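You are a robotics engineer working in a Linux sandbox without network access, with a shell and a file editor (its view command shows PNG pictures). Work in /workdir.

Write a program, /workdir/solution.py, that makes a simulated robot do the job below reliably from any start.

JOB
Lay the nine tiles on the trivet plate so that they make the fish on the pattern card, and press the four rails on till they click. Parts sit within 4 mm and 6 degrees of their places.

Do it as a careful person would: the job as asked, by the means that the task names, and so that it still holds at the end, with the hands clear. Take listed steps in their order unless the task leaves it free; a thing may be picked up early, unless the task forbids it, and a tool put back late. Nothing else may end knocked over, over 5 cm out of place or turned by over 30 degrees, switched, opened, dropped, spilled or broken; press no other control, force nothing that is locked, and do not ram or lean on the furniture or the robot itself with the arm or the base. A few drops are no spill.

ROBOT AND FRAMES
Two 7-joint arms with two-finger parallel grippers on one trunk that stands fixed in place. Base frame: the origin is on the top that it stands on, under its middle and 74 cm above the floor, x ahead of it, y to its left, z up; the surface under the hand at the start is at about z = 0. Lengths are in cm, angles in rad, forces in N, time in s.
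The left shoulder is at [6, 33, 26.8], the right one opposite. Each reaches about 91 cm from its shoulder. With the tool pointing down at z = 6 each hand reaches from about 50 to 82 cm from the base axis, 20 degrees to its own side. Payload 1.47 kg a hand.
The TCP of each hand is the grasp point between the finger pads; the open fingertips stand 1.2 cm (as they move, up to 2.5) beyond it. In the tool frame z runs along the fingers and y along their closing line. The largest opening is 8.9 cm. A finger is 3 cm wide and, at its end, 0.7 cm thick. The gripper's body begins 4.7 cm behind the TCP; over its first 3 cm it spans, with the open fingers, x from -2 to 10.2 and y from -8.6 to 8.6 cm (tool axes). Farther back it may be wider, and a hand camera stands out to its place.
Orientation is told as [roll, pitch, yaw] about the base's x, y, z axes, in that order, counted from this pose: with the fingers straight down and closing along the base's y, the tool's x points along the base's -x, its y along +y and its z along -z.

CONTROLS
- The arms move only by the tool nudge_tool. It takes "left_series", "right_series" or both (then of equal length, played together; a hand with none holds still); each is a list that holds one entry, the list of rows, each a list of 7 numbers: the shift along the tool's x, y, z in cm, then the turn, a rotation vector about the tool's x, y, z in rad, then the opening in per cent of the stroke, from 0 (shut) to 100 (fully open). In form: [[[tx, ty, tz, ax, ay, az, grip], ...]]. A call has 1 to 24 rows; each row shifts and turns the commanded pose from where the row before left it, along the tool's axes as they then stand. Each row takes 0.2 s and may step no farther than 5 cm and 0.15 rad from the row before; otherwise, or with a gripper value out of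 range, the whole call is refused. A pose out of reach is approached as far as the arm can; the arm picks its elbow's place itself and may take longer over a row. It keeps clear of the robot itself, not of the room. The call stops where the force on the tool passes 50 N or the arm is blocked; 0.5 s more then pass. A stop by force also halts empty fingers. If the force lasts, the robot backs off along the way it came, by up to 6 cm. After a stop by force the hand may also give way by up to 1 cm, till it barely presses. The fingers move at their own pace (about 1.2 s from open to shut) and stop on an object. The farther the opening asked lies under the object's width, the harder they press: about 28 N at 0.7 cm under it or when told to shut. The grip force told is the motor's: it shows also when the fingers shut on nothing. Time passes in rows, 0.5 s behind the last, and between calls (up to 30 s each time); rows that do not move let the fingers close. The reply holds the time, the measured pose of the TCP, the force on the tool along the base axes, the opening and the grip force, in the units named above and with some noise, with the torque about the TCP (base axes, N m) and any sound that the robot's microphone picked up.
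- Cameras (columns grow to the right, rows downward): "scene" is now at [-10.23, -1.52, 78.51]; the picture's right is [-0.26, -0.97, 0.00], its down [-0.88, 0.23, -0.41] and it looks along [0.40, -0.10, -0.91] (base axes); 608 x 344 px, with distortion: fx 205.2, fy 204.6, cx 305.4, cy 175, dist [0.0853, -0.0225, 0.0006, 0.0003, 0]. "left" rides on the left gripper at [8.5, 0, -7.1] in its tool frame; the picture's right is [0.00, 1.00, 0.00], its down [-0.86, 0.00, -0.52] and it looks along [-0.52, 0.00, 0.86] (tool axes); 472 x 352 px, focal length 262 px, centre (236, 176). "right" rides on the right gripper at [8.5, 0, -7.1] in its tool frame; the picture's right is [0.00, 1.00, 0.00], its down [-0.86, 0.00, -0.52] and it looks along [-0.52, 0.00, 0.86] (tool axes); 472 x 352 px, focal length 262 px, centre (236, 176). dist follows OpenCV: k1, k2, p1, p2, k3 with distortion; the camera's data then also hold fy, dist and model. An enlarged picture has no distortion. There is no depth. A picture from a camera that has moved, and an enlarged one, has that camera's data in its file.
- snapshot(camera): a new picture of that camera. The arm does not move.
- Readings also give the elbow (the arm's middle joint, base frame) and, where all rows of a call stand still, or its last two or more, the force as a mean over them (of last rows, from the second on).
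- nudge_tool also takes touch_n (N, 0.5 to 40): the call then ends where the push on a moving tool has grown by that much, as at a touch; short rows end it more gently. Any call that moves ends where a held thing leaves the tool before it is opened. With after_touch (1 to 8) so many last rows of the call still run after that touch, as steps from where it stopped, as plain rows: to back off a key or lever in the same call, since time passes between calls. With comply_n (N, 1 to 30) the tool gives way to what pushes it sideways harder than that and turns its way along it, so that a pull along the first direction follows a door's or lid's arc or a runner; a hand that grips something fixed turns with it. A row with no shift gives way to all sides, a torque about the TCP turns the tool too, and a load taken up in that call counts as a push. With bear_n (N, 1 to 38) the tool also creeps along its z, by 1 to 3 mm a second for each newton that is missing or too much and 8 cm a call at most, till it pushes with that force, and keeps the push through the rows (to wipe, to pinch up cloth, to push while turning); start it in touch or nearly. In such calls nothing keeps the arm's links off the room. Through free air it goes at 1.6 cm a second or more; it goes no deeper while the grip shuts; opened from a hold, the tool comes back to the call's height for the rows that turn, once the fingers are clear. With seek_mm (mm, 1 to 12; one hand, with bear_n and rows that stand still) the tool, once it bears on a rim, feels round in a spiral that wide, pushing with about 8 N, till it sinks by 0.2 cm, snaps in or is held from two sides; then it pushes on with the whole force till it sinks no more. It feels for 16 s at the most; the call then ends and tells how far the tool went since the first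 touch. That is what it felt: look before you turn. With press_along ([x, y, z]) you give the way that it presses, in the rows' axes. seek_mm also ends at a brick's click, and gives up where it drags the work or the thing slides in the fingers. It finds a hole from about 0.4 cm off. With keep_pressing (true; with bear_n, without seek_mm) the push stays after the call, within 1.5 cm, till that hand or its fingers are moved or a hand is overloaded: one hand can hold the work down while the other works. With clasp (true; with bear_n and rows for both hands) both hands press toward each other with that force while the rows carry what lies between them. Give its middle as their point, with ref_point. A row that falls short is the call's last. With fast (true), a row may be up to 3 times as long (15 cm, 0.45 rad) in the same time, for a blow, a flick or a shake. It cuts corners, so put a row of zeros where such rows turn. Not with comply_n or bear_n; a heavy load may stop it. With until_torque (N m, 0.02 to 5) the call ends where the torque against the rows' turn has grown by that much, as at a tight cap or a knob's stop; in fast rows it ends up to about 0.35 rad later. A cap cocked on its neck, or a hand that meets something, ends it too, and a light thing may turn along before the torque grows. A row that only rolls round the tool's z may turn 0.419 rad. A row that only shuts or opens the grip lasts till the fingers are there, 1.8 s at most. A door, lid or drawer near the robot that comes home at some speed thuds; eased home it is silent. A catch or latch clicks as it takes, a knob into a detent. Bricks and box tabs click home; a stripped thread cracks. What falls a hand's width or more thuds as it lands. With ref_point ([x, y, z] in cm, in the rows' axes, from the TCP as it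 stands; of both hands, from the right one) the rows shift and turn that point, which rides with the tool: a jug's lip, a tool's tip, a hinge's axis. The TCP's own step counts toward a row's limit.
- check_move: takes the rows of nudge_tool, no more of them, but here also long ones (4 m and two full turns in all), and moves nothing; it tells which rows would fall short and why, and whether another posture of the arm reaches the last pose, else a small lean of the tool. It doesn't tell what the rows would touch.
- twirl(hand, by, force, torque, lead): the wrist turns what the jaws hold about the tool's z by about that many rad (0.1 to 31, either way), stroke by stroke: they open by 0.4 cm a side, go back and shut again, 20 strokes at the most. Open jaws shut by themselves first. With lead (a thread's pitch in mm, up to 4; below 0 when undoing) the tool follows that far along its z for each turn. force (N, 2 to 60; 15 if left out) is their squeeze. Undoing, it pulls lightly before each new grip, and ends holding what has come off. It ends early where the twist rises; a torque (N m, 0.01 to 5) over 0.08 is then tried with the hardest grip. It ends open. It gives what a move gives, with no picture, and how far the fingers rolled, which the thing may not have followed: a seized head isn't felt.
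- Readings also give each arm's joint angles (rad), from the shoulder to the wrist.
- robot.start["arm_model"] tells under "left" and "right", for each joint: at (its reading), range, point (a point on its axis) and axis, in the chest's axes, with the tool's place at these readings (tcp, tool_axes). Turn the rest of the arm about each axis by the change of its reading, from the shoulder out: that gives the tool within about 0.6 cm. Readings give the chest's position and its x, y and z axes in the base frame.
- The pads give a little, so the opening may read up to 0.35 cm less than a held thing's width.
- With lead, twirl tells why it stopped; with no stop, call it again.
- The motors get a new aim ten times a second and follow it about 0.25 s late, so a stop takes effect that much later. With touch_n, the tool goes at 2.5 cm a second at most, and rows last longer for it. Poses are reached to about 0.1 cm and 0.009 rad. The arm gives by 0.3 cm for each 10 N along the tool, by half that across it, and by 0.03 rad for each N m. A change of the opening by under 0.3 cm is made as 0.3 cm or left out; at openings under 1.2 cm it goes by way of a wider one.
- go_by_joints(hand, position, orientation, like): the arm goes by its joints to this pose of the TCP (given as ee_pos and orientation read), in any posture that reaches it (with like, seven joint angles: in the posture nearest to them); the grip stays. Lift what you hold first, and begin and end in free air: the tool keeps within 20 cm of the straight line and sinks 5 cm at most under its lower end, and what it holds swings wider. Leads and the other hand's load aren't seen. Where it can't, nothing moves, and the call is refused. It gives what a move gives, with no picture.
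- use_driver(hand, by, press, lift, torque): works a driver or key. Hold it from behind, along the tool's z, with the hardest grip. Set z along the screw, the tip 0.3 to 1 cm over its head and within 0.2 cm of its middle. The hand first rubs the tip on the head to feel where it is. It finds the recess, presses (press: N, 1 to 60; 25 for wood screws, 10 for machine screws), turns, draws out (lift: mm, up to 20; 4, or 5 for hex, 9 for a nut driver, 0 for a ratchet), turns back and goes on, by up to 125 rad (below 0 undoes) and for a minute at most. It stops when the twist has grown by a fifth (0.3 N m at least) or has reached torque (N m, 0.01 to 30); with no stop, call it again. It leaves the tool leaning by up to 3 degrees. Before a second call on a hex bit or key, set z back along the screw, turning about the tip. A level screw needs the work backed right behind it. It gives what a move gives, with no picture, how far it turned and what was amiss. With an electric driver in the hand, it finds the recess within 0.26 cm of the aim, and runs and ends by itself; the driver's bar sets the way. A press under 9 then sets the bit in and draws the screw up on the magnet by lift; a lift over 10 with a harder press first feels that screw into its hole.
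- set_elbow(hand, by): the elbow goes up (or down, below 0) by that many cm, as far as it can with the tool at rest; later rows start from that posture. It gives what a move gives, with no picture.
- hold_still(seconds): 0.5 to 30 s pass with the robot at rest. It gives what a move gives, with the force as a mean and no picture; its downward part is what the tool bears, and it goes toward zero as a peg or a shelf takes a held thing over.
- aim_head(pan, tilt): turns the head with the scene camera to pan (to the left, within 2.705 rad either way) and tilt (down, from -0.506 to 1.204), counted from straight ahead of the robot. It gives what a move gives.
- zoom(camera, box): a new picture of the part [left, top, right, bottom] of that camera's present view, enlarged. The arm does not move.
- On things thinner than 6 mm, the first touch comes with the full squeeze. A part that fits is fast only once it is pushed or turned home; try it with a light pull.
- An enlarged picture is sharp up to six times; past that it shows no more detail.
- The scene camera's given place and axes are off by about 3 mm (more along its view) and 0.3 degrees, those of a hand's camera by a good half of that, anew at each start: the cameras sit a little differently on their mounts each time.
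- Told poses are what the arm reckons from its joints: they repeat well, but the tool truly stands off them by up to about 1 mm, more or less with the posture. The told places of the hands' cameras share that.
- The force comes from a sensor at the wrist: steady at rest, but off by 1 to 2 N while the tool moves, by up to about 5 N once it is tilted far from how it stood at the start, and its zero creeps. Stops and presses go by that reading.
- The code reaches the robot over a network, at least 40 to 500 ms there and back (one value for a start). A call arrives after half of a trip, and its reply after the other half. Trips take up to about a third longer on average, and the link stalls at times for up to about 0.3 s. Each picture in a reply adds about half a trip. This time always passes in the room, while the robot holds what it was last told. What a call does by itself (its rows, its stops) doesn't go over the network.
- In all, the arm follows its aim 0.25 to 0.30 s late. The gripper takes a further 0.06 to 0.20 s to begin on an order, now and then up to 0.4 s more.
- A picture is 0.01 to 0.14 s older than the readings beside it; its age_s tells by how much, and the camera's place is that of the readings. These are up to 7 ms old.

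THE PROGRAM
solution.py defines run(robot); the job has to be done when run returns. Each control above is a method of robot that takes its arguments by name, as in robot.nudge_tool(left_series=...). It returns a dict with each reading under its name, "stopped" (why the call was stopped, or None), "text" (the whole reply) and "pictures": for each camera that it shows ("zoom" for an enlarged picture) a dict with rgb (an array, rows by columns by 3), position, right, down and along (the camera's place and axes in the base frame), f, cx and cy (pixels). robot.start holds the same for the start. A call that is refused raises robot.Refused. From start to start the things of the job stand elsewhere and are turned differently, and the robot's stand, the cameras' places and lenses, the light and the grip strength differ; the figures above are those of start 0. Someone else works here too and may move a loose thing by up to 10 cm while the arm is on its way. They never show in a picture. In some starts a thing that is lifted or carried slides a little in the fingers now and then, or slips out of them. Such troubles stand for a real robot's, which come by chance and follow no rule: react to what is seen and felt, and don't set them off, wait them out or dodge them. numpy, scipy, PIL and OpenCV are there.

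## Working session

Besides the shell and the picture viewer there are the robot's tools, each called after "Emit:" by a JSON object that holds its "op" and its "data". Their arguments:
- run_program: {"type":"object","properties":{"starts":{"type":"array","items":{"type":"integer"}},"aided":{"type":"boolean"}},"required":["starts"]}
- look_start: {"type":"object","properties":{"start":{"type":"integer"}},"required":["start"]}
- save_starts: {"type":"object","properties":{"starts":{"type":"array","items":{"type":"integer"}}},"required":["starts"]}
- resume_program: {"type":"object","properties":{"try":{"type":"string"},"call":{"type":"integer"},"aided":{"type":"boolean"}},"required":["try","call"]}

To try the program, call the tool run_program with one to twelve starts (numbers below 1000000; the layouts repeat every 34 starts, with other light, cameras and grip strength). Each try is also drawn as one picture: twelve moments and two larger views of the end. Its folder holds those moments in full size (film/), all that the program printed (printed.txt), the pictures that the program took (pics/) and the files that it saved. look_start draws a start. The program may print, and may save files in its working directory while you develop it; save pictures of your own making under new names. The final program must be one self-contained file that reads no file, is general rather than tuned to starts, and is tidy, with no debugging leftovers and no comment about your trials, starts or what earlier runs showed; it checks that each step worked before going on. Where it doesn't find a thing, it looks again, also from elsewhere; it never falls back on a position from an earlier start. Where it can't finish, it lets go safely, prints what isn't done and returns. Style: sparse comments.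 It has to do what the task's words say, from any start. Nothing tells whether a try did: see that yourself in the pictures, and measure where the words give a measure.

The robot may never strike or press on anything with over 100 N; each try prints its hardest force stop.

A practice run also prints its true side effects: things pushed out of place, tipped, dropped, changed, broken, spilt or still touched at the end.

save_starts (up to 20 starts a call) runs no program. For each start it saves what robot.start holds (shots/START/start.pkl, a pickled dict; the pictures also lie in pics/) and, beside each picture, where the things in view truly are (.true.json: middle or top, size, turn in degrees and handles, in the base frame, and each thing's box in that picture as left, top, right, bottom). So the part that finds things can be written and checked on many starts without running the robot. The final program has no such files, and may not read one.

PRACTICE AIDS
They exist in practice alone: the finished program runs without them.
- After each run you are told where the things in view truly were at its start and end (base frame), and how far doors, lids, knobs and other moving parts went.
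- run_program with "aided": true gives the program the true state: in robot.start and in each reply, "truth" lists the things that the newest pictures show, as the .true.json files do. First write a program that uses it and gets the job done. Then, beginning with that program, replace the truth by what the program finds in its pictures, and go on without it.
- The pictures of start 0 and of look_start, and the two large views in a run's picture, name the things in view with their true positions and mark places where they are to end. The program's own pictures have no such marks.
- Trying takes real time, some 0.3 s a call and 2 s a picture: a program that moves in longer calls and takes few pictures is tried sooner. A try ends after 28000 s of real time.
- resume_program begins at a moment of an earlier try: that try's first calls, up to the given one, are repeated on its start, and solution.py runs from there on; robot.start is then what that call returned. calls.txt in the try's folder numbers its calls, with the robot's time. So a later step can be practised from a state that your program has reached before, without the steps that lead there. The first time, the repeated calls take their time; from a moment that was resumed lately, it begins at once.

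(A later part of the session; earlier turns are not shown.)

```bash
cd /workdir && cat src/50_bench.py
```

```text
LAY_PITCH = 5.04
TILE_ORDER = (4, 1, 3, 5, 7, 0, 2, 6, 8)
SEATS = [(0, np.array([-PIN_LINE, 0, np.pi / 2])), (0, np.array([PIN_LINE, 0, np.pi / 2])),
         (1, np.array([0, -PIN_LINE, 0])), (1, np.array([0, PIN_LINE, 0]))]
LOOKOUTS = [(8, 12), (8, -12), (20, -52), (0, -60), (45, -30), (35, 0), (45, 30), (20, 52), (0, 60), (55, 55), (70, 30),
            (70, -30), (55, -55)]
RAIL_TOPS = (THICKNESS, 1.9, 2.6, 3.3, 4.0)


def box_corners(centre, axes, low, high):
    return centre + np.array(list(itertools.product(*zip(low, high)))) @ axes.T


def cell_of(part):
    return np.r_[LAY_PITCH * CELLS[part.tile], 0]


class Bench:
    """Knows where the things lie, and looks for them."""

    def __init__(self, rig):
        self.rig, self.room = rig, rig.room
        self.parts, self.plate, self.plate_known = [], None, False
        self.finder, self.planner = None, Planner(rig.room)
        self.working = set(HANDS)
        self.calibrated = set()
        self.table = [np.zeros(2)] + [arm.base for arm in self.room.arms.values()]
        self.leads = []
        self.charted = True
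        self.match = 0  # DEV

    def lift_hands(self):
        rows = {}
        for hand in HANDS:
            p, R = self.rig.pose(hand)
            rows[hand + "_series"] = [[[*map(float, R.T @ UP * max(46 - p[2], 0) / 10), 0, 0, 0, 100]] * 10]
        self.rig.call("nudge_tool", **rows)

    def read_card(self):
        rig = self.rig
        if self.room.card is None:
            self.lift_hands()
        for pan in (0, 0.5, -0.5):
            rig.aim(pan, 0.85)
            sighting = find_card(rig.zoom(box_corners(np.zeros(3), turn3(pan), (40, -40, 0), (80, 40, 25))))
            if sighting is None:
                continue
            self.room.place_card(sighting[0])
            self.use(None)
            middle = card_point(sighting[0], 0, 0) - rig.head["position"]
            rig.aim(np.arctan2(middle[1], middle[0]), np.arctan2(-middle[2], np.linalg.norm(middle[:2])))
            view = rig.zoom(card_point(sighting[0], *(12 * SQUARE).T))
            sighting = find_card(view)
            pattern = sighting and read_pattern(view, sighting[1])
            if pattern is not None:
                self.room.place_card(sighting[0])
                self.finder = TileFinder(pattern)
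                self.table += list(placed(sighting[0], np.array([(s * CARD_HALF, CARD_FOOT, 0) for s in (-1, 1)]))[:, :2])
                return
        raise Setback("the pattern card was not made out")

    def rise(self, hand):
        p, R = self.rig.pose(hand)
        if p[2] < 8:
            self.rig.glide(hand, [(np.r_[p[:2], 9], R)])

    def use(self, hand):
        """Sends every arm but this one to rest."""
        for other in sorted(self.working - {hand}, key=lambda h: -self.rig.pose(h)[0][2]):
            self.rise(other)
            self.rig.travel(other, self.room.rest[other])
            self.working.discard(other)
        if hand:
            self.working.add(hand)
            self.rise(hand)

    def reach(self, poses, margin, opening, hands=HANDS, drop=0.0):
        """Brings a hand to one of the poses, the one at work if that is about as easy. Gives that hand, or None."""
        options = []
        for hand in hands:
            cost, q = self.rig.best_posture(hand, poses, margin, opening, drop)
            options.append((cost + 2.5 * (hand not in self.working) + (hand not in self.calibrated), hand, q))
        cost, hand, q = min(options, default=(np.inf, None, None))
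        if cost < np.inf:
            self.use(hand)
            self.rig.set_opening(hand, opening)
            self.rig.travel(hand, q)
            return hand

    def tile(self, index):
        return next((part for part in self.parts if part.tile == index), None)

    def rail_on(self, seat):
        return next((part for part in self.laid() if np.allclose(part.seat[:2], seat[:2])), None)

    def laid(self):
        return [part for part in self.parts if part.seat is not None]

    def loose(self):
        return [part for part in self.parts if part.seat is None]

    def missing(self):
        return len(self.parts) < 13 or not self.plate_known

    def over_plate(self, part):
        return np.abs(placed(relative(self.plate, part.pose), part.rim())[:, :2]).max(1).min() < PLATE_HALF

    def alone(self, part):
        return self.distance(placed(part.pose, part.rim()) + 0.5 * UP, part).min() > 0.3

    def seats(self, part):
        """Where a loose part is to go, in the plate's frame."""
        if part.rail is None:
            return [cell_of(part)]
        seat = next(seat for kind, seat in SEATS if kind == part.rail and self.rail_on(seat) is None)
        return [seat, seat + [0, 0, np.pi]]

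    def forget(self, part, lead):
        self.parts.remove(part)
        self.leads.append(np.array(lead[:2]))

    def distance(self, points, but=None):
        """Distance to the plate, its pins and the parts."""
        local = (points - at_height(self.plate[:2], 0)) @ turn3(self.plate[2])
        plate = box_distance(np.abs(local) - [PLATE_HALF, PLATE_HALF, PLATE_TOP])
        tab = box_distance(np.abs(local - [0, PLATE_HALF, 0]) - [2.1, 3.6, PLATE_TOP])
        pins = box_distance(np.abs(local[:, None] - at_height(PINS, 0)) - [0.3, 0.3, LAID_TOP]).min(1)
        return np.minimum.reduce([plate, tab, pins] + [part.distance(points) for part in self.parts if part is not but])

    def off_table(self, places):
        """How far places lie outside the stretch of table that things were seen standing on."""
        hull = ConvexHull(np.vstack([self.table, placed(self.plate, at_height(PLATE_HALF * SQUARE, 0))[:, :2]])).equations
        return (places[..., :2] @ hull[:, :2].T + hull[:, 2]).max(-1)

    def move_plate(self, pose):
        for part in self.laid():
            part.lay(compose(pose, relative(self.plate, part.pose)), part.centre[2])
        self.plate = pose

    def lose_plate(self):
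        self.plate_known = False
        self.leads.append(self.plate[:2])
        raise Setback("the plate is not where it was seen")

    def enter(self, part):
        if self.room.card_distance(part.centre) > 0:
            print("DEV found", part.name, part.centre.round(1), np.degrees(part.axes[2, :2]).round(0), "ON EDGE" * part.on_edge) if self.calibrated else 0  # DEV
            self.parts.append(part)
            self.table.append(part.centre[:2])
            if self.plate_known and self.adopt(part):
                self.charted = False

    def adopt(self, part):
        """Counts a part as laid if it lies at its place or near enough to be slid there."""
        pose = relative(self.plate, part.pose)
        if part.rail is None:
            off = pose - cell_of(part)
            if np.abs(off[:2]).max() < 1.2 and abs(off[2]) < 0.3 and part.lies_on(PLATE_TOP):
                part.seat = cell_of(part)
        elif not part.on_edge and part.centre[2] < LAID_TOP + 0.7 and part.axes[2, 2] > np.cos(0.075):
            for kind, seat in SEATS:
                if (kind == part.rail and np.linalg.norm(pose[:2] - seat[:2]) < 0.6 and abs(np.sin(pose[2] - seat[2])) < 0.05
                        and self.rail_on(seat) is None):
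                    part.seat = seat
        if part.seat is not None:
            part.lay(part.pose, LAID_TOP)
        return part.seat is not None

    def strange_rails(self, view, kind, tops, but=None):
        """Rails of a kind in a view that are not among the known ones."""
        known = [part for part in self.parts if part.rail is not None and part is not but]

        def strange(centre, axes):
            pixel = view.project(centre)
            return not any(abs(axes[:, 0] @ part.axes[:, 0]) > 0.98 and (np.abs(
                (view.on_level(pixel, part.centre[2]) - part.centre) @ part.axes[:, :2]) < (2.5, 1.3)).all() for part in known)

        for top in tops:
            found = [Part(centre, axes, rail=seen) for seen, centre, axes in find_rails(view, top) if strange(centre, axes)]
            known += found
            if any(part.rail == kind for part in found):
                return [part for part in found if part.rail == kind]
        standing = find_rails_on_edge(view, kind) if view.tool and view.position[2] < 35 else []
        return [Part(centre, axes, rail=kind, on_edge=True) for centre, axes in standing if strange(centre, axes)]

    def find_tile(self, view, index, place, reach):
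        """A tile near a place, as (centre, axes), or None; lying flat on the table or the plate wins a near tie."""
        found = self.finder.search(view, index, place, reach)
        if found is None:
            return None
        centre, axes, match = found
        fits = [(centre, axes, match - 0.015)]
        for top in (THICKNESS, LAID_TOP):
            spot = view.on_level(view.project(centre), top)
            out = np.inf if self.plate is None else np.abs(relative(self.plate, spot)[:2]).max()
            if (top == LAID_TOP) == (out < PLATE_HALF + 1):
                fits.append(self.finder.fit(view, index, spot, turn3(flat_pose(centre, axes)[2]), LEVEL))
        return max(fits, key=lambda fit: fit[2])[:2]

    def note(self, view, lead=None):
        """Enters the missing things that a view shows; near a lead it looks harder."""
        if not self.plate_known:
            sighting = find_plate(view)
            if sighting and self.room.card_distance(np.r_[sighting[0][:2], 0]) > 0:
                self.move_plate(sighting[0])
                self.plate_known = sighting[1]
        if any(self.tile(index) is None for index in range(9)):
            for index, centre, axes, _ in self.finder.all(view):
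                if self.tile(index) is None:
                    part = Part(centre, axes, tile=index)
                    if self.plate_known and not self.alone(part):
                        part.centre, part.axes = self.find_tile(view, index, centre[:2], 3) or (centre, axes)
                    self.enter(part)
        for index in range(9) if lead is not None else ():
            found = self.tile(index) is None and self.find_tile(view, index, lead, 12)
            if found:
                self.enter(Part(*found, tile=index))
        for kind in (0, 1):
            wanted = 2 - sum(part.rail == kind for part in self.parts)
            for part in self.strange_rails(view, kind, RAIL_TOPS if view.tool else RAIL_TOPS[:1])[:wanted] if wanted else []:
                self.enter(part)

    def peer(self, place, height):
        """A hand camera's view down on a place, or None."""
        options = []
        for hand, lean in itertools.product(HANDS, (0, 10)):
            base = self.room.arms[hand].base
            azimuth = np.arctan2(*(place - base)[::-1])
            eye = base + unit(azimuth) * np.clip(np.linalg.norm(place - base) + lean, 26, 66)
            turned = tool_axes(azimuth + np.arange(4) * np.pi / 2, CAMERA_TILT)
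            cost = np.linalg.norm(eye - place) + 0.05 * np.linalg.norm(place - base) - 4 * (hand in self.working)
            options.append((cost, hand, [(np.r_[eye, height] - R @ CAMERA_AT, R) for R in turned]))
        for _, hand, poses in sorted(options, key=lambda option: option[0]):
            if self.reach(poses, 3.0, STROKE, [hand]):
                return self.rig.look(hand)

    def peer_round(self, places, height, close=False):
        for place in places:
            place = np.array(place[:2], float)
            view = self.missing() and self.peer(place, height)
            if view:
                self.note(view, place if close else None)

    def survey(self):
        """Looks where things went missing, then from the head, then all round, till everything is known."""
        self.peer_round(self.leads[-3:], 30, True)
        if self.missing():
            self.use(None)
            self.rig.aim(0, 1.15)
        for x, y in itertools.product((42, 8, 70), (0, -40, 40)):
            if self.missing():
                self.note(self.rig.zoom(box_corners(np.array([x, y, 0]), np.eye(3), (-27, -27, 0), (27, 27, 0))))
        print("DEV head survey", len(self.parts), self.plate_known, "lacks", [i + 1 for i in range(9) if not self.tile(i)], [p.rail for p in self.parts if p.rail is not None])  # DEV
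        if self.plate is not None and not self.plate_known:
            self.peer_round([self.plate], 36)
        self.peer_round([lead + 7 * unit(a) for lead in self.leads[-2:] for a in (0, 2.1, 4.2)], 25, True)
        self.peer_round(LOOKOUTS, 42)
        if not self.missing():
            self.leads = []

    def view_plate(self, quarters, hands):
        """A hand with its view of the whole plate, turned by any of so many quarter turns; or None."""
        yaws = self.plate[2] + np.array(quarters) * np.pi / 2
        for height in (17, 23):
            hand = self.reach([(np.r_[self.plate[:2] - 3 * unit(a), height], tool_axes(a)) for a in yaws], 2.5, STROKE, hands)
            if hand:
                return self.rig.look(hand)

    def calibrate(self, hand):
        """Finds how the hand's camera sits, from views of the plate with the hand turned all ways."""
        views, poses = [], []
        for quarter in range(4):
            view = self.view_plate([quarter], [hand])
            pose, support = fit_plate(view, self.plate, 1.3) if view else (None, np.zeros(2))
            if support.min() > 25:
                views.append(view)
                poses.append(pose)
                self.move_plate(pose)
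        if views:
            self.rig.mount[hand], pose = fit_mount(views, poses)
            self.move_plate(pose)
        elif not self.laid():
            self.lose_plate()
        self.calibrated.add(hand)
        print("DEV mount", hand, len(views), self.rig.mount[hand].round(4), self.plate.round(3))  # DEV

    def fit(self, view, part, centre, axes, free, least=0.82):
        """Fits a part; gives its centre and axes, or None."""
        if part.rail is None:
            centre, axes, match = self.finder.fit(view, part.tile, centre, axes, free)
        else:
            fitter = fit_rail_on_edge if part.on_edge else fit_rail
            centre, axes, match = fitter(view, part.rail, centre, axes, [k for k in free if k != 3])
        self.match = round(match, 2)  # DEV
        return (centre, axes) if match > (least if part.rail is None else 0.45) else None

    def measure_rail(self, view, part, centre, axes):
        """Fits a rail from a guess, level where it lies flat on the table or the plate. Tells whether it is there."""
        fit = self.fit(view, part, centre, axes, ANYHOW)
        if not fit:
            return False
        part.centre, part.axes = fit
        for level in (0, PLATE_TOP):
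            if part.lies_on(level) or self.alone(part) and part.centre[2] < part.thickness + 1:
                top = level + part.thickness
                part.lay(flat_pose(view.on_level(view.project(part.centre), top), part.axes), top)
                part.centre, part.axes = self.fit(view, part, part.centre, part.axes, LEVEL) or (part.centre, part.axes)
                break
        return True

    def refind(self, view, part):
        """Measures a part anew; forgets it if it isn't there."""
        if part.rail is None:
            found = (self.find_tile(view, part.tile, part.centre[:2], 1.5) or self.find_tile(view, part.tile, part.centre[:2], 11)
                     or self.fit(view, part, part.centre, part.axes, LEVEL, 0.75))
            if found:
                part.centre, part.axes = found
                return True
        else:
            others = self.strange_rails(view, part.rail, RAIL_TOPS, part)
            unmoved = Part(part.centre, part.axes, rail=part.rail, on_edge=part.on_edge)
            for other in sorted(others, key=lambda o: np.linalg.norm(o.centre - part.centre)) + [unmoved]:
                part.on_edge = other.on_edge
                end_for_end = turn3(np.pi * (other.axes[:, 0] @ part.axes[:, 0] < 0))
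                if self.measure_rail(view, part, other.centre, other.axes @ end_for_end):
                    return True
        self.forget(part, part.centre)
        return False

    def sight_plate(self, view, whole):
        """Measures the plate by its edges and by the parts that lie on it; the edges lead if the view holds it whole."""
        fits = [(part, self.fit(view, part, part.centre, part.axes, LEVEL)) for part in self.laid()]
        fits = [(part, *fit) for part, fit in fits if fit]
        marks, pixels = np.zeros((0, 3)), np.zeros((0, 2))
        for part, centre, axes in fits:
            spots = at_height(1.8 * SQUARE if part.rail is None else [(s * RAIL_HOLES[part.rail], 0) for s in (-1, 1)], 0)
            spots = spots[view.sees(centre + spots @ axes.T)]
            marks = np.vstack([marks, placed(relative(self.plate, part.pose), spots) + LAID_TOP * UP])
            pixels = np.vstack([pixels, view.project(centre + spots @ axes.T)])
        pose, support = fit_plate(view, self.plate)
        if support.min() < (25 if whole else 10) or not whole and len(fits) > 1:
            if not fits and count_pins(view, self.plate) < 2:
                self.lose_plate()
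            shifts = [centre[:2] - part.centre[:2] for part, centre, _ in fits] or [np.zeros(2)]
            pose = self.plate + np.r_[np.median(shifts, axis=0), 0]
        z = view.position[2]  # DEV
        pose = register(view, pose, marks, pixels, *((1.0, 0.5) if whole else (0.25, 0.1)))
        print("DEV plate", (relative(self.plate, pose) * [10, 10, 57.3]).round(1), support, len(marks), round(view.position[2] - z, 2))  # DEV
        self.move_plate(pose)

    def chart(self):
        """Measures where the laid parts lie on the plate; those that are off their places count as loose again."""
        view = self.view_plate(range(4), self.calibrated) or self.view_plate(range(4), HANDS)
        if view is None:
            raise Setback("there is no room to look at the plate")
        self.sight_plate(view, True)
        for part in self.laid():
            if part.rail is not None:
                part.centre, part.axes = self.fit(view, part, part.centre, part.axes, LEVEL) or (part.centre, part.axes)
            elif all(other.distance(part.centre - UP) > 3.5 for other in self.loose() if self.over_plate(other)):
                part.seat = None
                if self.refind(view, part):
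                    self.adopt(part)
        self.charted = True
        print("DEV chart", *[f"{p.tile}:{(wrap((relative(self.plate, p.pose) - p.seat) * [1, 1, 2]) * [10, 10, 28.6]).round(1)}" for p in self.laid()])  # DEV

    def excess(self, tile, outward):
        """How far a laid tile stands out of its cell on one side."""
        corners = placed(relative(self.plate, tile.pose), at_height(TILE_SIDE / 2 * SQUARE, 0))[:, :2]
        return ((corners - tile.seat[:2]) @ outward).max() - TILE_SIDE / 2

    def beside(self, seat):
        """The laid tiles that border on the seat of a tile or rail, as (excess, tile, direction), the worst first."""
        found = []
        for tile in (part for part in self.laid() if part.rail is None):
            if np.abs(seat[:2]).max() == PIN_LINE:
                outward = seat[:2] / PIN_LINE
                borders = tile.seat[:2] @ outward > 0
            else:
                outward = np.round((seat[:2] - tile.seat[:2]) / LAY_PITCH)
                borders = np.abs(outward).sum() == 1
            if borders:
                found.append((self.excess(tile, outward), tile, outward))
        return sorted(found, key=lambda entry: -entry[0])
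```

```bash
cd /workdir && cat src/60_job.py; cat dev/log.py
```

```text
class Job:
    def __init__(self, robot):
        self.rig = Rig(robot)
        self.bench = Bench(self.rig)
        self.held = None
        self.trail = []
        self.tries = Counter()

    def takes(self, part, grips, stand_in=None):
        return self.bench.planner.takes(stand_in or part, grips, lambda points: self.bench.distance(points, part))

    def laying_grips(self, part, goal):
        """Upright grips, as deep as the fingers' room at the goal allows."""
        grips = []
        for turn in part.turns:
            deep = part.grip(DEEP, turn)
            tips = fingertips(*tool_for(deep, goal, LAID_TOP), part.width + 0.6, tip_length(part.width))
            roomy = part.rail is None and self.bench.distance(tips, part).min() > 0.2
            grips.append(deep if roomy else part.grip(SHALLOW, turn))
        return grips

    def resting_places(self, part):
        """Free poses on the open table, the likeliest first."""
        bench = self.bench
        yaws = part.pose[2] + np.arange(1 if part.rail is None else 4) * np.pi / 4
        poses = np.array(list(itertools.product(range(18, 62, 3), range(-48, 49, 3), yaws)))
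        poses = poses[bench.off_table(poses) < 0]
        rims = np.array([placed(pose, part.rim()) for pose in poses])
        free = bench.distance(rims.reshape(-1, 3) + 0.5 * UP, part).reshape(len(poses), -1).min(1) - 3 * part.on_edge
        room = np.minimum(bench.room.fixed_distance(rims).min(1), 18)
        cost = 0.05 * np.linalg.norm(poses[:, :2] - part.centre[:2], axis=1) - room - np.minimum(free, 4)
        chosen = []
        for i in np.argsort(cost):
            if free[i] > 2.0 and all(np.linalg.norm(poses[i, :2] - c[:2]) > 8 for c in chosen):
                chosen.append(poses[i])
        return chosen[:12]

    def staging_plan(self, part, goals, least):
        """A plan that brings the part to a place from where it is easier to lay, or None."""
        planner = self.bench.planner
        takes = self.takes(part, part.any_grips())
        takes = sorted(takes, key=lambda take: take.cost + 3 * max(2.5 - take.margin, 0))[:60]
        best = None
        for pose in self.resting_places(part) if takes else []:
            stand_in = Part(np.r_[pose[:2], THICKNESS], turn3(pose[2]), part.tile, part.rail)
            onward = planner.plans(stand_in, self.takes(part, self.laying_grips(stand_in, goals[0]), stand_in), goals, LAID_TOP)
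            if not onward or onward[0].margin < least:
                continue
            there = planner.routes(part, takes, [pose + [0, 0, turn] for turn in part.turns], part.thickness)
            if there and there[0].margin > least:
                best, least = there[0], min(there[0].margin, onward[0].margin) + 0.3
                if least > min(2.0, max(take.margin for take in takes)):
                    break
        return best

    def choose_plan(self, part, goals):
        """A plan that leads to one of the goals, or to a better place where that is tight; or None."""
        flat = part.lies_on(0) and not part.on_edge and not self.bench.over_plate(part)
        takes = self.takes(part, self.laying_grips(part, goals[0])) if flat else []
        plan = next(iter(self.bench.planner.routes(part, takes, goals, LAID_TOP) if takes else []), None)
        staging = None
        if plan is None or plan.margin < 1.5:
            staging = self.staging_plan(part, goals, -0.3 if plan is None else plan.margin + 0.4)
        elif plan.cost > 6:
            staging = self.staging_plan(part, goals, 1.5)
            staging = staging if staging and staging.cost < plan.cost - 2 else None
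        print("DEV plan", part.name, part.centre.round(1), plan and (plan.hand, round(float(plan.cost), 1), round(float(plan.margin), 1), plan.bend), "t", self.rig.state["t"])  # DEV
        print("DEV STAGING", staging.goal.round(1), staging.hand, round(staging.cost, 1), round(staging.margin, 1), np.arccos(-staging.grip.axes[2, 2]).round(2), staging.grip.offset.round(1)) if staging else 0  # DEV
        return staging or plan

    def fetch(self, part):
        """Carries a part over its seat and gives that seat; or only to a better place, and gives None."""
        bench = self.bench
        seats = bench.seats(part)
        goals = [compose(bench.plate, seat) for seat in seats]
        plan = self.choose_plan(part, goals)
        misses = sum(np.linalg.norm(at[:2] - part.centre[:2]) < 1.5 for _, at, _ in bench.planner.missed)
        if (plan is None or plan.margin < 0.7 or misses > 2) and self.drag(part):
            return None
        if plan is None:
            bench.forget(part, part.centre)
            raise Setback(f"no way was found to bring {part.name} to its place")
        if not self.take(part, plan):
            return None
        self.carry(plan)
        seat = next((seat for seat, goal in zip(seats, goals) if goal is plan.goal), None)
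        if seat is None:
            self.put_down(plan.goal)
        return seat

    def holds(self):
        part, hand, _ = self.held
        return abs(self.rig.opening(hand) - part.width + 0.1) < 0.45

    def check_hold(self):
        if not self.holds():
            raise Setback(f"{self.held[0].name} is not in the fingers")

    def approach(self, part, plan, opening):
        """Hovers over a part and measures it anew; False if it lies too far from where the plan has it."""
        rig, bench, hand = self.rig, self.bench, plan.hand
        if hand not in bench.calibrated:
            bench.calibrate(hand)
        bench.use(hand)
        bench.planner.missed.append((hand, *part.tool(plan.grip)))
        rig.set_opening(hand, opening)
        rig.travel(hand, plan.hover)
        centre, axes, width = part.centre, part.axes, part.width
        if not bench.refind(rig.look(hand), part):
            raise Setback(f"{part.name} is not where it was seen")
        shift, turn = part.centre - centre, Rotation.from_matrix(part.axes @ axes.T).magnitude()
        print("DEV refind", shift.round(2), round(turn, 2), np.degrees(part.axes[2, :2]).round(1))  # DEV
        near = np.linalg.norm(shift) < np.clip(plan.margin, 0.4, 1.8) and abs(shift[2]) < 0.3 and turn < 0.1
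        if near or np.linalg.norm(shift[:2]) > 0.4:
            bench.planner.missed.pop()
        return not bench.adopt(part) and near and width == part.width

    def way_out(self, part):
        """The short straight shift that gives a part the most room, or None."""
        bench = self.bench
        ways = np.array([length * unit(a) for length in (0, 2, 3.5, 5.5) for a in np.arange(16) * np.pi / 8])
        rim = part.centre + part.rim() @ part.axes.T - 0.5 * UP
        rims = rim + at_height(np.linspace(0, ways, 5), 0)[:, :, None]
        free = bench.distance(rims.reshape(-1, 3), part).reshape(rims.shape[:3]).min(-1)
        room = bench.room.fixed_distance(rims).min(-1)
        gain = np.minimum(room[-1], 8) + 3 * np.minimum(free[-1], 2) - 0.1 * np.linalg.norm(ways, axis=1)
        blocked = np.minimum(free, room).min(0) < min(free[0, 0], room[0, 0], 0.6) - 0.15
        gain[blocked | (bench.off_table(part.centre[:2] + ways) > max(bench.off_table(part.centre), 0) + 1.5)] = -np.inf
        return ways[gain.argmax()] if gain.max() > gain[0] + 0.7 else None

    def drag(self, part):
        """Draws a part that is hard to get round into the open, with the fingertips on its top. False if that is no use."""
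        rig, bench = self.rig, self.bench
        way = None if part.on_edge else self.way_out(part)
        plan = way is not None and bench.planner.drag(part, way)
        if not plan:
            return False
        print("DEV DRAG", part.name, way.round(1), plan.hand, round(plan.margin, 1), plan.grip.axes[:, 2].round(2))  # DEV
        openings = [o for o in (5, 3.5, 2) if bench.planner.margins(plan.hand, plan.hover, o)[0] > min(plan.margin, 1)]
        if self.approach(part, plan, max(openings, default=0)):
            hand, (p, R) = plan.hand, part.tool(plan.grip)
            bench.planner.missed.append((hand, p, R))
            rig.set_opening(hand, 0)
            rig.glide(hand, [(p + 1.2 * UP, R)])
            if rig.feel(hand, -1.8 * UP):
                rig.bear(hand, 7, rig.rows(hand, [(rig.pose(hand)[0] + np.r_[way, 0], R)], 0.3))
                part.centre = part.centre + np.r_[way, 0]
                bench.charted &= not bench.over_plate(part)
            rig.shift(hand, 3 * UP, 1.0)
        return True

    def take(self, part, plan):
        """Grips a part; False if it lies too far from where the plan has it."""
        rig, bench, hand, width = self.rig, self.bench, plan.hand, part.width
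        if not self.approach(part, plan, width + 1.1):
            return False
        p, R = part.tool(plan.grip)
        bench.planner.missed.append((hand, p, R))
        if bench.distance(fingertips(p, R, width + 1.1, tip_length(width)), part).min() < 0.15:
            rig.set_opening(hand, width + 0.6)
        rig.glide(hand, [(p - 3 * R[:, 2], R), (p - 1.4 * R[:, 2], R)])
        rig.feel(hand, p - rig.pose(hand)[0])
        at, axes = rig.pose(hand)
        if at[2] > p[2] + 0.35:
            print("DEV short", rig.reply["stopped"], (at - p).round(2), rig.state[hand + "_contact_force"])  # DEV
            raise Setback(f"the fingers did not get down round {part.name}")
        self.held = part, hand, Grip(part.axes.T @ (at - part.centre), part.axes.T @ axes)
        self.trail = [(at, axes)]
        rig.set_opening(hand, width - 0.8)
        print("DEV gripped", rig.opening(hand), rig.state[hand + "_gripper_force"], (at - p).round(2), "depth", round(tip_length(width) - self.held[2].offset[2], 2))  # DEV
        self.check_hold()
        bench.planner.missed.pop()
        return True

    def carry(self, plan):
        part, hand, _ = self.held
        p, R = self.trail[0]
        way = carry_way(part.pose, plan.goal, plan.spin, plan.bend)
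        tops = np.maximum(CARRY_GAP + part.thickness, part.centre[2] + 2.2 - 0.2 * np.arange(len(way)))
        tops[-1] = CARRY_GAP + part.thickness
        self.trail += [(p + 1.5 * UP, R), *zip(*tool_for(plan.grip, way, tops))]
        stopped = self.rig.glide(hand, self.trail[1:])
        print("DEV carry stopped", stopped, self.rig.pose(hand)[0].round(1)) if stopped else 0  # DEV
        self.check_hold()
        if stopped or np.linalg.norm(self.rig.pose(hand)[0] - self.trail[-1][0]) > 1.0:
            raise Setback(f"{part.name} could not be carried: {stopped}")

    def let_go(self):
        part, hand, _ = self.held
        self.rig.set_opening(hand, max(part.width, self.rig.opening(hand)) + 0.6)
        self.held = None
        p, R = self.rig.pose(hand)
        self.rig.glide(hand, [(p - 1.5 * R[:, 2], R), (p - 1.5 * R[:, 2] + 3.5 * UP, R)])

    def tipping_pose(self, pose):
        """The tool's pose that leans a rail on edge past its tipping point, and where the rail then comes to lie."""
        part, hand, grip = self.held
        options = []
        for side in (-1, 1):
            edge = np.array([0, side * THICKNESS / 2, -RAIL_WIDTH])
            axes = turn3(pose[2]) @ Rotation.from_rotvec([-side * 0.68, 0, 0]).as_matrix()
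            p, R = placed(pose, edge * [1, 1, 0] + UP) + axes @ (grip.offset - edge), axes @ grip.axes
            q, reached = self.rig.room.arms[hand].inverse(self.rig.room.joints[hand][None], p, R, 20)
            margin = self.bench.planner.margins(hand, q, part.width)[0] if reached[0] else -1
            options.append((margin, (p, R), compose(pose, (0, side * (THICKNESS + RAIL_WIDTH) / 2, 0))))
        margin, tool, landing = max(options, key=lambda option: option[0])
        if margin < 0.3:
            raise Setback("there is no room to lay a rail flat")
        return tool, landing

    def put_down(self, pose):
        part, hand, grip = self.held
        tool = tool_for(grip, pose, THICKNESS + 1.5)
        if part.on_edge:
            tool, pose = self.tipping_pose(pose)
        self.rig.glide(hand, [tool])
        self.rig.feel(hand, -1.9 * UP)
        self.check_hold()
        self.let_go()
        part.on_edge = False
        part.lay(pose, THICKNESS)

    def recover(self):
        """Empties the hand after a setback: what it still holds goes back the way it came."""
        if self.held is None:
            return
        rig, (part, hand, grip) = self.rig, self.held
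        if self.holds() and len(self.trail) > 1:
            p, R = rig.pose(hand)
            k = np.argmin([np.linalg.norm(at - p) + 5 * np.linalg.norm(axes - R) for at, axes in self.trail[1:]]) + 1
            rig.glide(hand, [(np.r_[p[:2], self.trail[k][0][2]], R), *self.trail[k:0:-1]])
        kept = self.holds()
        if kept or rig.opening(hand) > part.width - 0.5:
            rig.feel(hand, (tip_length(part.width) + 0.1 - rig.pose(hand)[0][2]) * UP)
        else:
            rig.shift(hand, 1.5 * UP)
        p, R = rig.pose(hand)
        self.let_go()
        if not kept or np.linalg.norm(p - self.trail[0][0]) > 1:
            self.bench.forget(part, p - R @ grip.axes.T @ grip.offset)
            self.bench.charted = not self.bench.laid()

    def sight_held(self):
        """Measures the plate and the part in the fingers in one picture. Gives the grip as it truly is."""
        bench, (part, hand, grip) = self.bench, self.held
        view = self.rig.look(hand)
        p, R = view.tool
        axes = R @ grip.axes.T
        centre = p - axes @ grip.offset
        whole = view.open.copy()
        view.hide(box_corners(centre, axes, np.r_[-part.half - 0.3, -THICKNESS], np.r_[part.half + 0.3, 0.1]))
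        bench.sight_plate(view, False)
        view.open = whole
        fit = bench.fit(view, part, centre, axes, ANYHOW, 0.75)
        if fit is None and part.rail is None:
            fit = bench.finder.search(view, part.tile, centre[:2], 3)
        if fit is None or fit[1][2, 2] < np.cos(0.2):
            raise Setback(f"{part.name} does not sit well in the fingers")
        free = fit  # DEV
        if fit[1][2, 2] > np.cos(0.06):
            level = turn3(flat_pose(*fit[:2])[2])
            if part.rail is not None and abs(fit[0][2] - centre[2]) < 0.45:
                fit = bench.fit(view, part, view.on_level(view.project(fit[0]), centre[2]), level, LEVEL) or fit
            else:
                fit = bench.fit(view, part, fit[0], level, RAISED, 0.75) or fit
        centre, axes = fit[:2]
        seen = Grip(axes.T @ (p - centre), axes.T @ R)
        print("DEV held", bench.match, (seen.offset - grip.offset).round(2), np.degrees(Rotation.from_matrix(seen.axes @ grip.axes.T).as_rotvec()).round(1), np.degrees(free[1][2, :2]).round(1))  # DEV
        self.held = part, hand, seen
        return seen

    def lower(self, pose):
        """Lowers the held part over a pose on the plate till it touches. Gives how far it then stands above its seat."""
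        rig, (_, hand, grip) = self.rig, self.held
        above = tool_for(grip, compose(self.bench.plate, pose), LAID_TOP + THICKNESS + 0.35)
        rig.glide(hand, [(np.r_[above[0][:2], max(rig.pose(hand)[0][2] - 0.3, above[0][2])], above[1]), above], 1.0)
        rig.settle(hand, *above)
        self.check_hold()
        rig.feel(hand, -(THICKNESS + 0.8) * UP)
        self.check_hold()
        p, R = rig.pose(hand)
        return (p - R @ grip.axes.T @ grip.offset)[2] - LAID_TOP

    def lay_tile(self, part):
        """Lowers a tile a little outside its cell and slides it up to its neighbours."""
        rig, bench = self.rig, self.bench
        cell = self.fetch(part)
        if cell is None:
            return
        grip, hand = self.sight_held(), self.held[1]
        bench.charted = False
        outside = cell + np.r_[0.42 * CELLS[part.tile], 0]
        height = self.lower(outside)
        print("DEV lowered", round(height, 2))  # DEV
        if height > THICKNESS - 0.2:
            raise Setback(f"{part.name} came down on something")
        way = [tool_for(grip, compose(bench.plate, pose), LAID_TOP + height + 0.13) for pose in (outside, cell)]
        rig.glide(hand, way, 0.15)
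        rig.settle(hand, *way[1])
        self.let_go()
        part.lay(compose(bench.plate, cell), LAID_TOP)
        part.seat = cell

    def touch(self, part, opening):
        """Sets the fingertips on a laid part. Gives the hand and the height of the touch above a seated top."""
        spot = part.centre
        hand = self.bench.reach([(spot + 6 * UP, tool_axes(part.pose[2] + turn)) for turn in part.turns], 0.7, opening, drop=3.8)
        if hand is None:
            raise Setback(f"{part.name} is out of reach")
        self.rig.glide(hand, [(spot + (tip_length(opening) + 1.5) * UP, self.rig.pose(hand)[1])])
        self.rig.feel(hand, -2.0 * UP)
        return hand, self.rig.pose(hand)[0][2] - tip_length(opening) - LAID_TOP

    def push_tile(self, part, outward, deeper):
        """Pushes a laid tile back into its cell from one side, with the narrow sides of the fingers."""
        rig, bench = self.rig, self.bench
        across = outward[::-1]
        middle = (part.seat[:2] @ outward + TILE_SIDE / 2 + FINGER_HALF) * outward
        middle += relative(bench.plate, part.pose)[:2] @ across * across
        start = bench.excess(part, outward) + 0.35

        def pose(out, side):
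            return compose(bench.plate, np.r_[middle + out * outward + side * across, np.arctan2(*outward[::-1])])

        def room(side, opening):
            tips = [fingertips(np.r_[at[:2], PLATE_TOP + 0.5], tool_axes(at[2]), opening, 0) for at in (pose(start, side), pose(0.5, side))]
            return min(bench.distance(np.vstack(tips), part).min(), 0.4) + 0.03 * (opening - abs(side))

        side, opening = max(itertools.product(np.linspace(-0.6, 0.6, 13), (2.8, 2.0, 1.3)), key=lambda way: room(*way))
        level, over = PLATE_TOP + 0.5 + tip_length(opening), pose(start, side)
        hovers = [(np.r_[over[:2], level + 4.5], tool_axes(over[2] + turn)) for turn in (0, np.pi)]
        hand = room(side, opening) > 0.2 and bench.reach(hovers, 0.7, opening, drop=4.5)
        if not hand:
            raise Setback(f"there is no room to push {part.name}")
        bench.charted = False
        bench.sight_plate(rig.look(hand), False)
        R = rig.pose(hand)[1]
        begin, end = (np.r_[pose(out, side)[:2], level] for out in (start, -deeper))
        print("DEV PUSH", part.name, hand, outward, "excess", round(start - 0.35, 2), "aim", round(-deeper, 2), round(side, 1), opening, "room", round(room(side, opening), 2), "cam out", bool(R[:2, 0] @ unit(over[2]) > 0))  # DEV
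        rig.glide(hand, [(begin + 1.2 * UP, R)])
        rig.settle(hand, begin + 1.2 * UP, R)
        if not rig.feel(hand, -1.2 * UP):
            rig.glide(hand, [(end, R)], 0.1, touch_n=6)
            print("DEV pushed", (10 * (rig.pose(hand)[0] - end)[:2] @ turn2(over[2])).round(1), round(rig.pose(hand)[0][2] - level, 2), rig.reply["stopped"], rig.state[hand + "_contact_force"])  # DEV
        rig.glide(hand, [(np.r_[begin[:2], rig.pose(hand)[0][2]], R), (begin + 3 * UP, R)], 0.6)

    def set_rail(self, part):
        """Lowers a rail onto its pins, a hair outside so that it misses what lies there already."""
        bench = self.bench
        seat = self.fetch(part)
        if seat is None:
            return
        outward = seat[:2] / PIN_LINE
        bias = np.clip(bench.beside(seat)[0][0], (0.06, 0.1)[part.rail], 0.1)
        for out, along in ((0, 0), (0.07, 0), (-0.07, 0), (0.13, 0), (0.03, 0.1), (0.03, -0.1)):
            grip, hand = self.sight_held(), self.held[1]
            height = self.lower(seat + np.r_[(bias + out) * outward + along * unit(seat[2]), 0])
            print("DEV lowered", round(height, 2), round(bias, 2), out, along)  # DEV
            if height < THICKNESS - 0.2:
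                self.let_go()
                part.lay(compose(bench.plate, seat), LAID_TOP)
                part.seat = seat
                return
            self.rig.shift(hand, (CARRY_GAP - PLATE_TOP - height) * UP, 1.0)
        bench.charted = False
        raise Setback(f"{part.name} does not go onto its pins")

    def press_rail(self, part):
        """Presses a rail till it snaps home; failing that, compares its top with the tiles'."""
        rig, bench = self.rig, self.bench
        hand, start = self.touch(part, 0.0)
        if not -0.4 < start < 0.8:
            part.seat = None
            bench.forget(part, part.centre)
            raise Setback(f"{part.name} does not sit on its pins")
        for force in (8, 16, 24, 30, 36):
            rig.nudge(hand, [[0] * 7] * 5, bear_n=force, comply_n=4)
            print("DEV press", force, round(start, 2), round(rig.pose(hand)[0][2] - tip_length(0) - LAID_TOP, 2), rig.state[hand + "_contact_force"], rig.reply.get("heard"))  # DEV
            part.clicked |= any(sound in str(rig.reply.get("heard")) for sound in ("snap", "click"))
            if part.clicked and force >= 24:
                break
        end = rig.pose(hand)[0][2] - tip_length(0) - LAID_TOP
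        rig.shift(hand, 2.5 * UP, 1.0)
        bench.charted = False
        if not part.clicked:
            beside = min((tile for tile in bench.laid() if tile.rail is None), key=lambda t: np.linalg.norm(t.centre - part.centre))
            other, level = self.touch(beside, 0.0)
            print("DEV tile level", round(level, 2), round(end, 2))  # DEV
            part.clicked = other == hand and end < level + 0.04
            rig.shift(other, 2.5 * UP, 1.0)

    def pushes(self, seat, limit):
        """Steps that push back the tiles which stand too far into the room of the next part."""
        for excess, tile, outward in self.bench.beside(seat):
            what = "push", tile.tile, *outward
            if excess > limit:
                yield what, 6, self.push_tile, (tile, outward, min(0.02 + 0.05 * self.tries[what], 0.15))

    def steps(self):
        """What is to be done, the most pressing first, as (what, how often it may be tried, step, arguments)."""
        bench = self.bench
        if bench.finder is None:
            yield "card", 3, bench.read_card, ()
            return
        if bench.missing():
            yield ("survey", len(bench.laid())), 6, bench.survey, ()
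        if not bench.plate_known:
            return
        if not bench.charted:
            yield ("chart", len(bench.laid())), 40, bench.chart, ()
        for part in sorted(filter(bench.over_plate, bench.loose()), key=lambda part: -part.centre[2]):
            yield ("clear", part.name, len(bench.laid())), 10, self.fetch, (part,)
        for index in TILE_ORDER:
            part = bench.tile(index)
            if part is not None and part.seat is None:
                yield from self.pushes(cell_of(part), 0.24)
                yield ("lay", index), 12, self.lay_tile, (part,)
        for number, (kind, seat) in enumerate(SEATS) if sum(part.rail is None for part in bench.laid()) == 9 else ():
            part = bench.rail_on(seat)
            spare = [rail for rail in bench.loose() if rail.rail == kind]
            if part is not None and not part.clicked:
                yield ("press", number), 4, self.press_rail, (part,)
            elif part is None and spare:
                goal = compose(bench.plate, seat)[:2]
                part = min(spare, key=lambda rail: np.linalg.norm(rail.centre[:2] - goal))
                yield from self.pushes(seat, 0.11 if self.tries["set", number] < 3 else 0.04)
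                yield ("set", number), 12, self.set_rail, (part,)

    def work(self):
        while True:
            chosen = next((step for step in self.steps() if self.tries[step[0]] < step[1]), None)
            if chosen is None:
                return
            what, _, step, arguments = chosen
            self.tries[what] += 1
            if self.rig.state["t"] > 2200: return print("DEV OUT OF TIME")  # DEV
            try:
                step(*arguments)
            except (Setback, ValueError, cv2.error):
                print("DEV SETBACK", __import__("sys").exc_info()[1], self.rig.state["t"], "" if __import__("sys").exc_info()[0] is Setback else "CRASH" + __import__("traceback").format_exc())  # DEV
                self.recover()

    def undone(self):
        bench = self.bench
        left = []
        for index in range(9):
            part = bench.tile(index)
            if part is None or part.seat is None:
                left.append(f"tile {index + 1} is not laid")
            elif (np.abs(relative(bench.plate, part.pose) - part.seat) > (0.35, 0.35, 0.09)).any():
                left.append(f"tile {index + 1} lies off its place")
        rails = sum(part.clicked for part in bench.laid())
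        return left + ([f"{4 - rails} of the rails are not pressed on"] if rails < 4 else [])

    def run(self):
        bench = self.bench
        try:
            self.work()
            if bench.room.card is not None:
                bench.use(None)
        except Setback as setback:
            print(f"Stopped: {setback}.")
        left = self.undone()
        print(f"Not done: {'; '.join(left)}." if left else "The fish is laid and the four rails are pressed on.")


def run(robot):
    Job(robot).run()


_print = print


def print(*a):
    with open("dev.log", "a") as f:
        _print(*a, file=f)
    if not str(a[0]).startswith("DEV"):
        _print(*a)


_run = run


def run(robot):
    import traceback
    try:
        _run(robot)
    except Exception as e:
        print("DEV", traceback.format_exc())
        _print("CRASH", repr(e))
```

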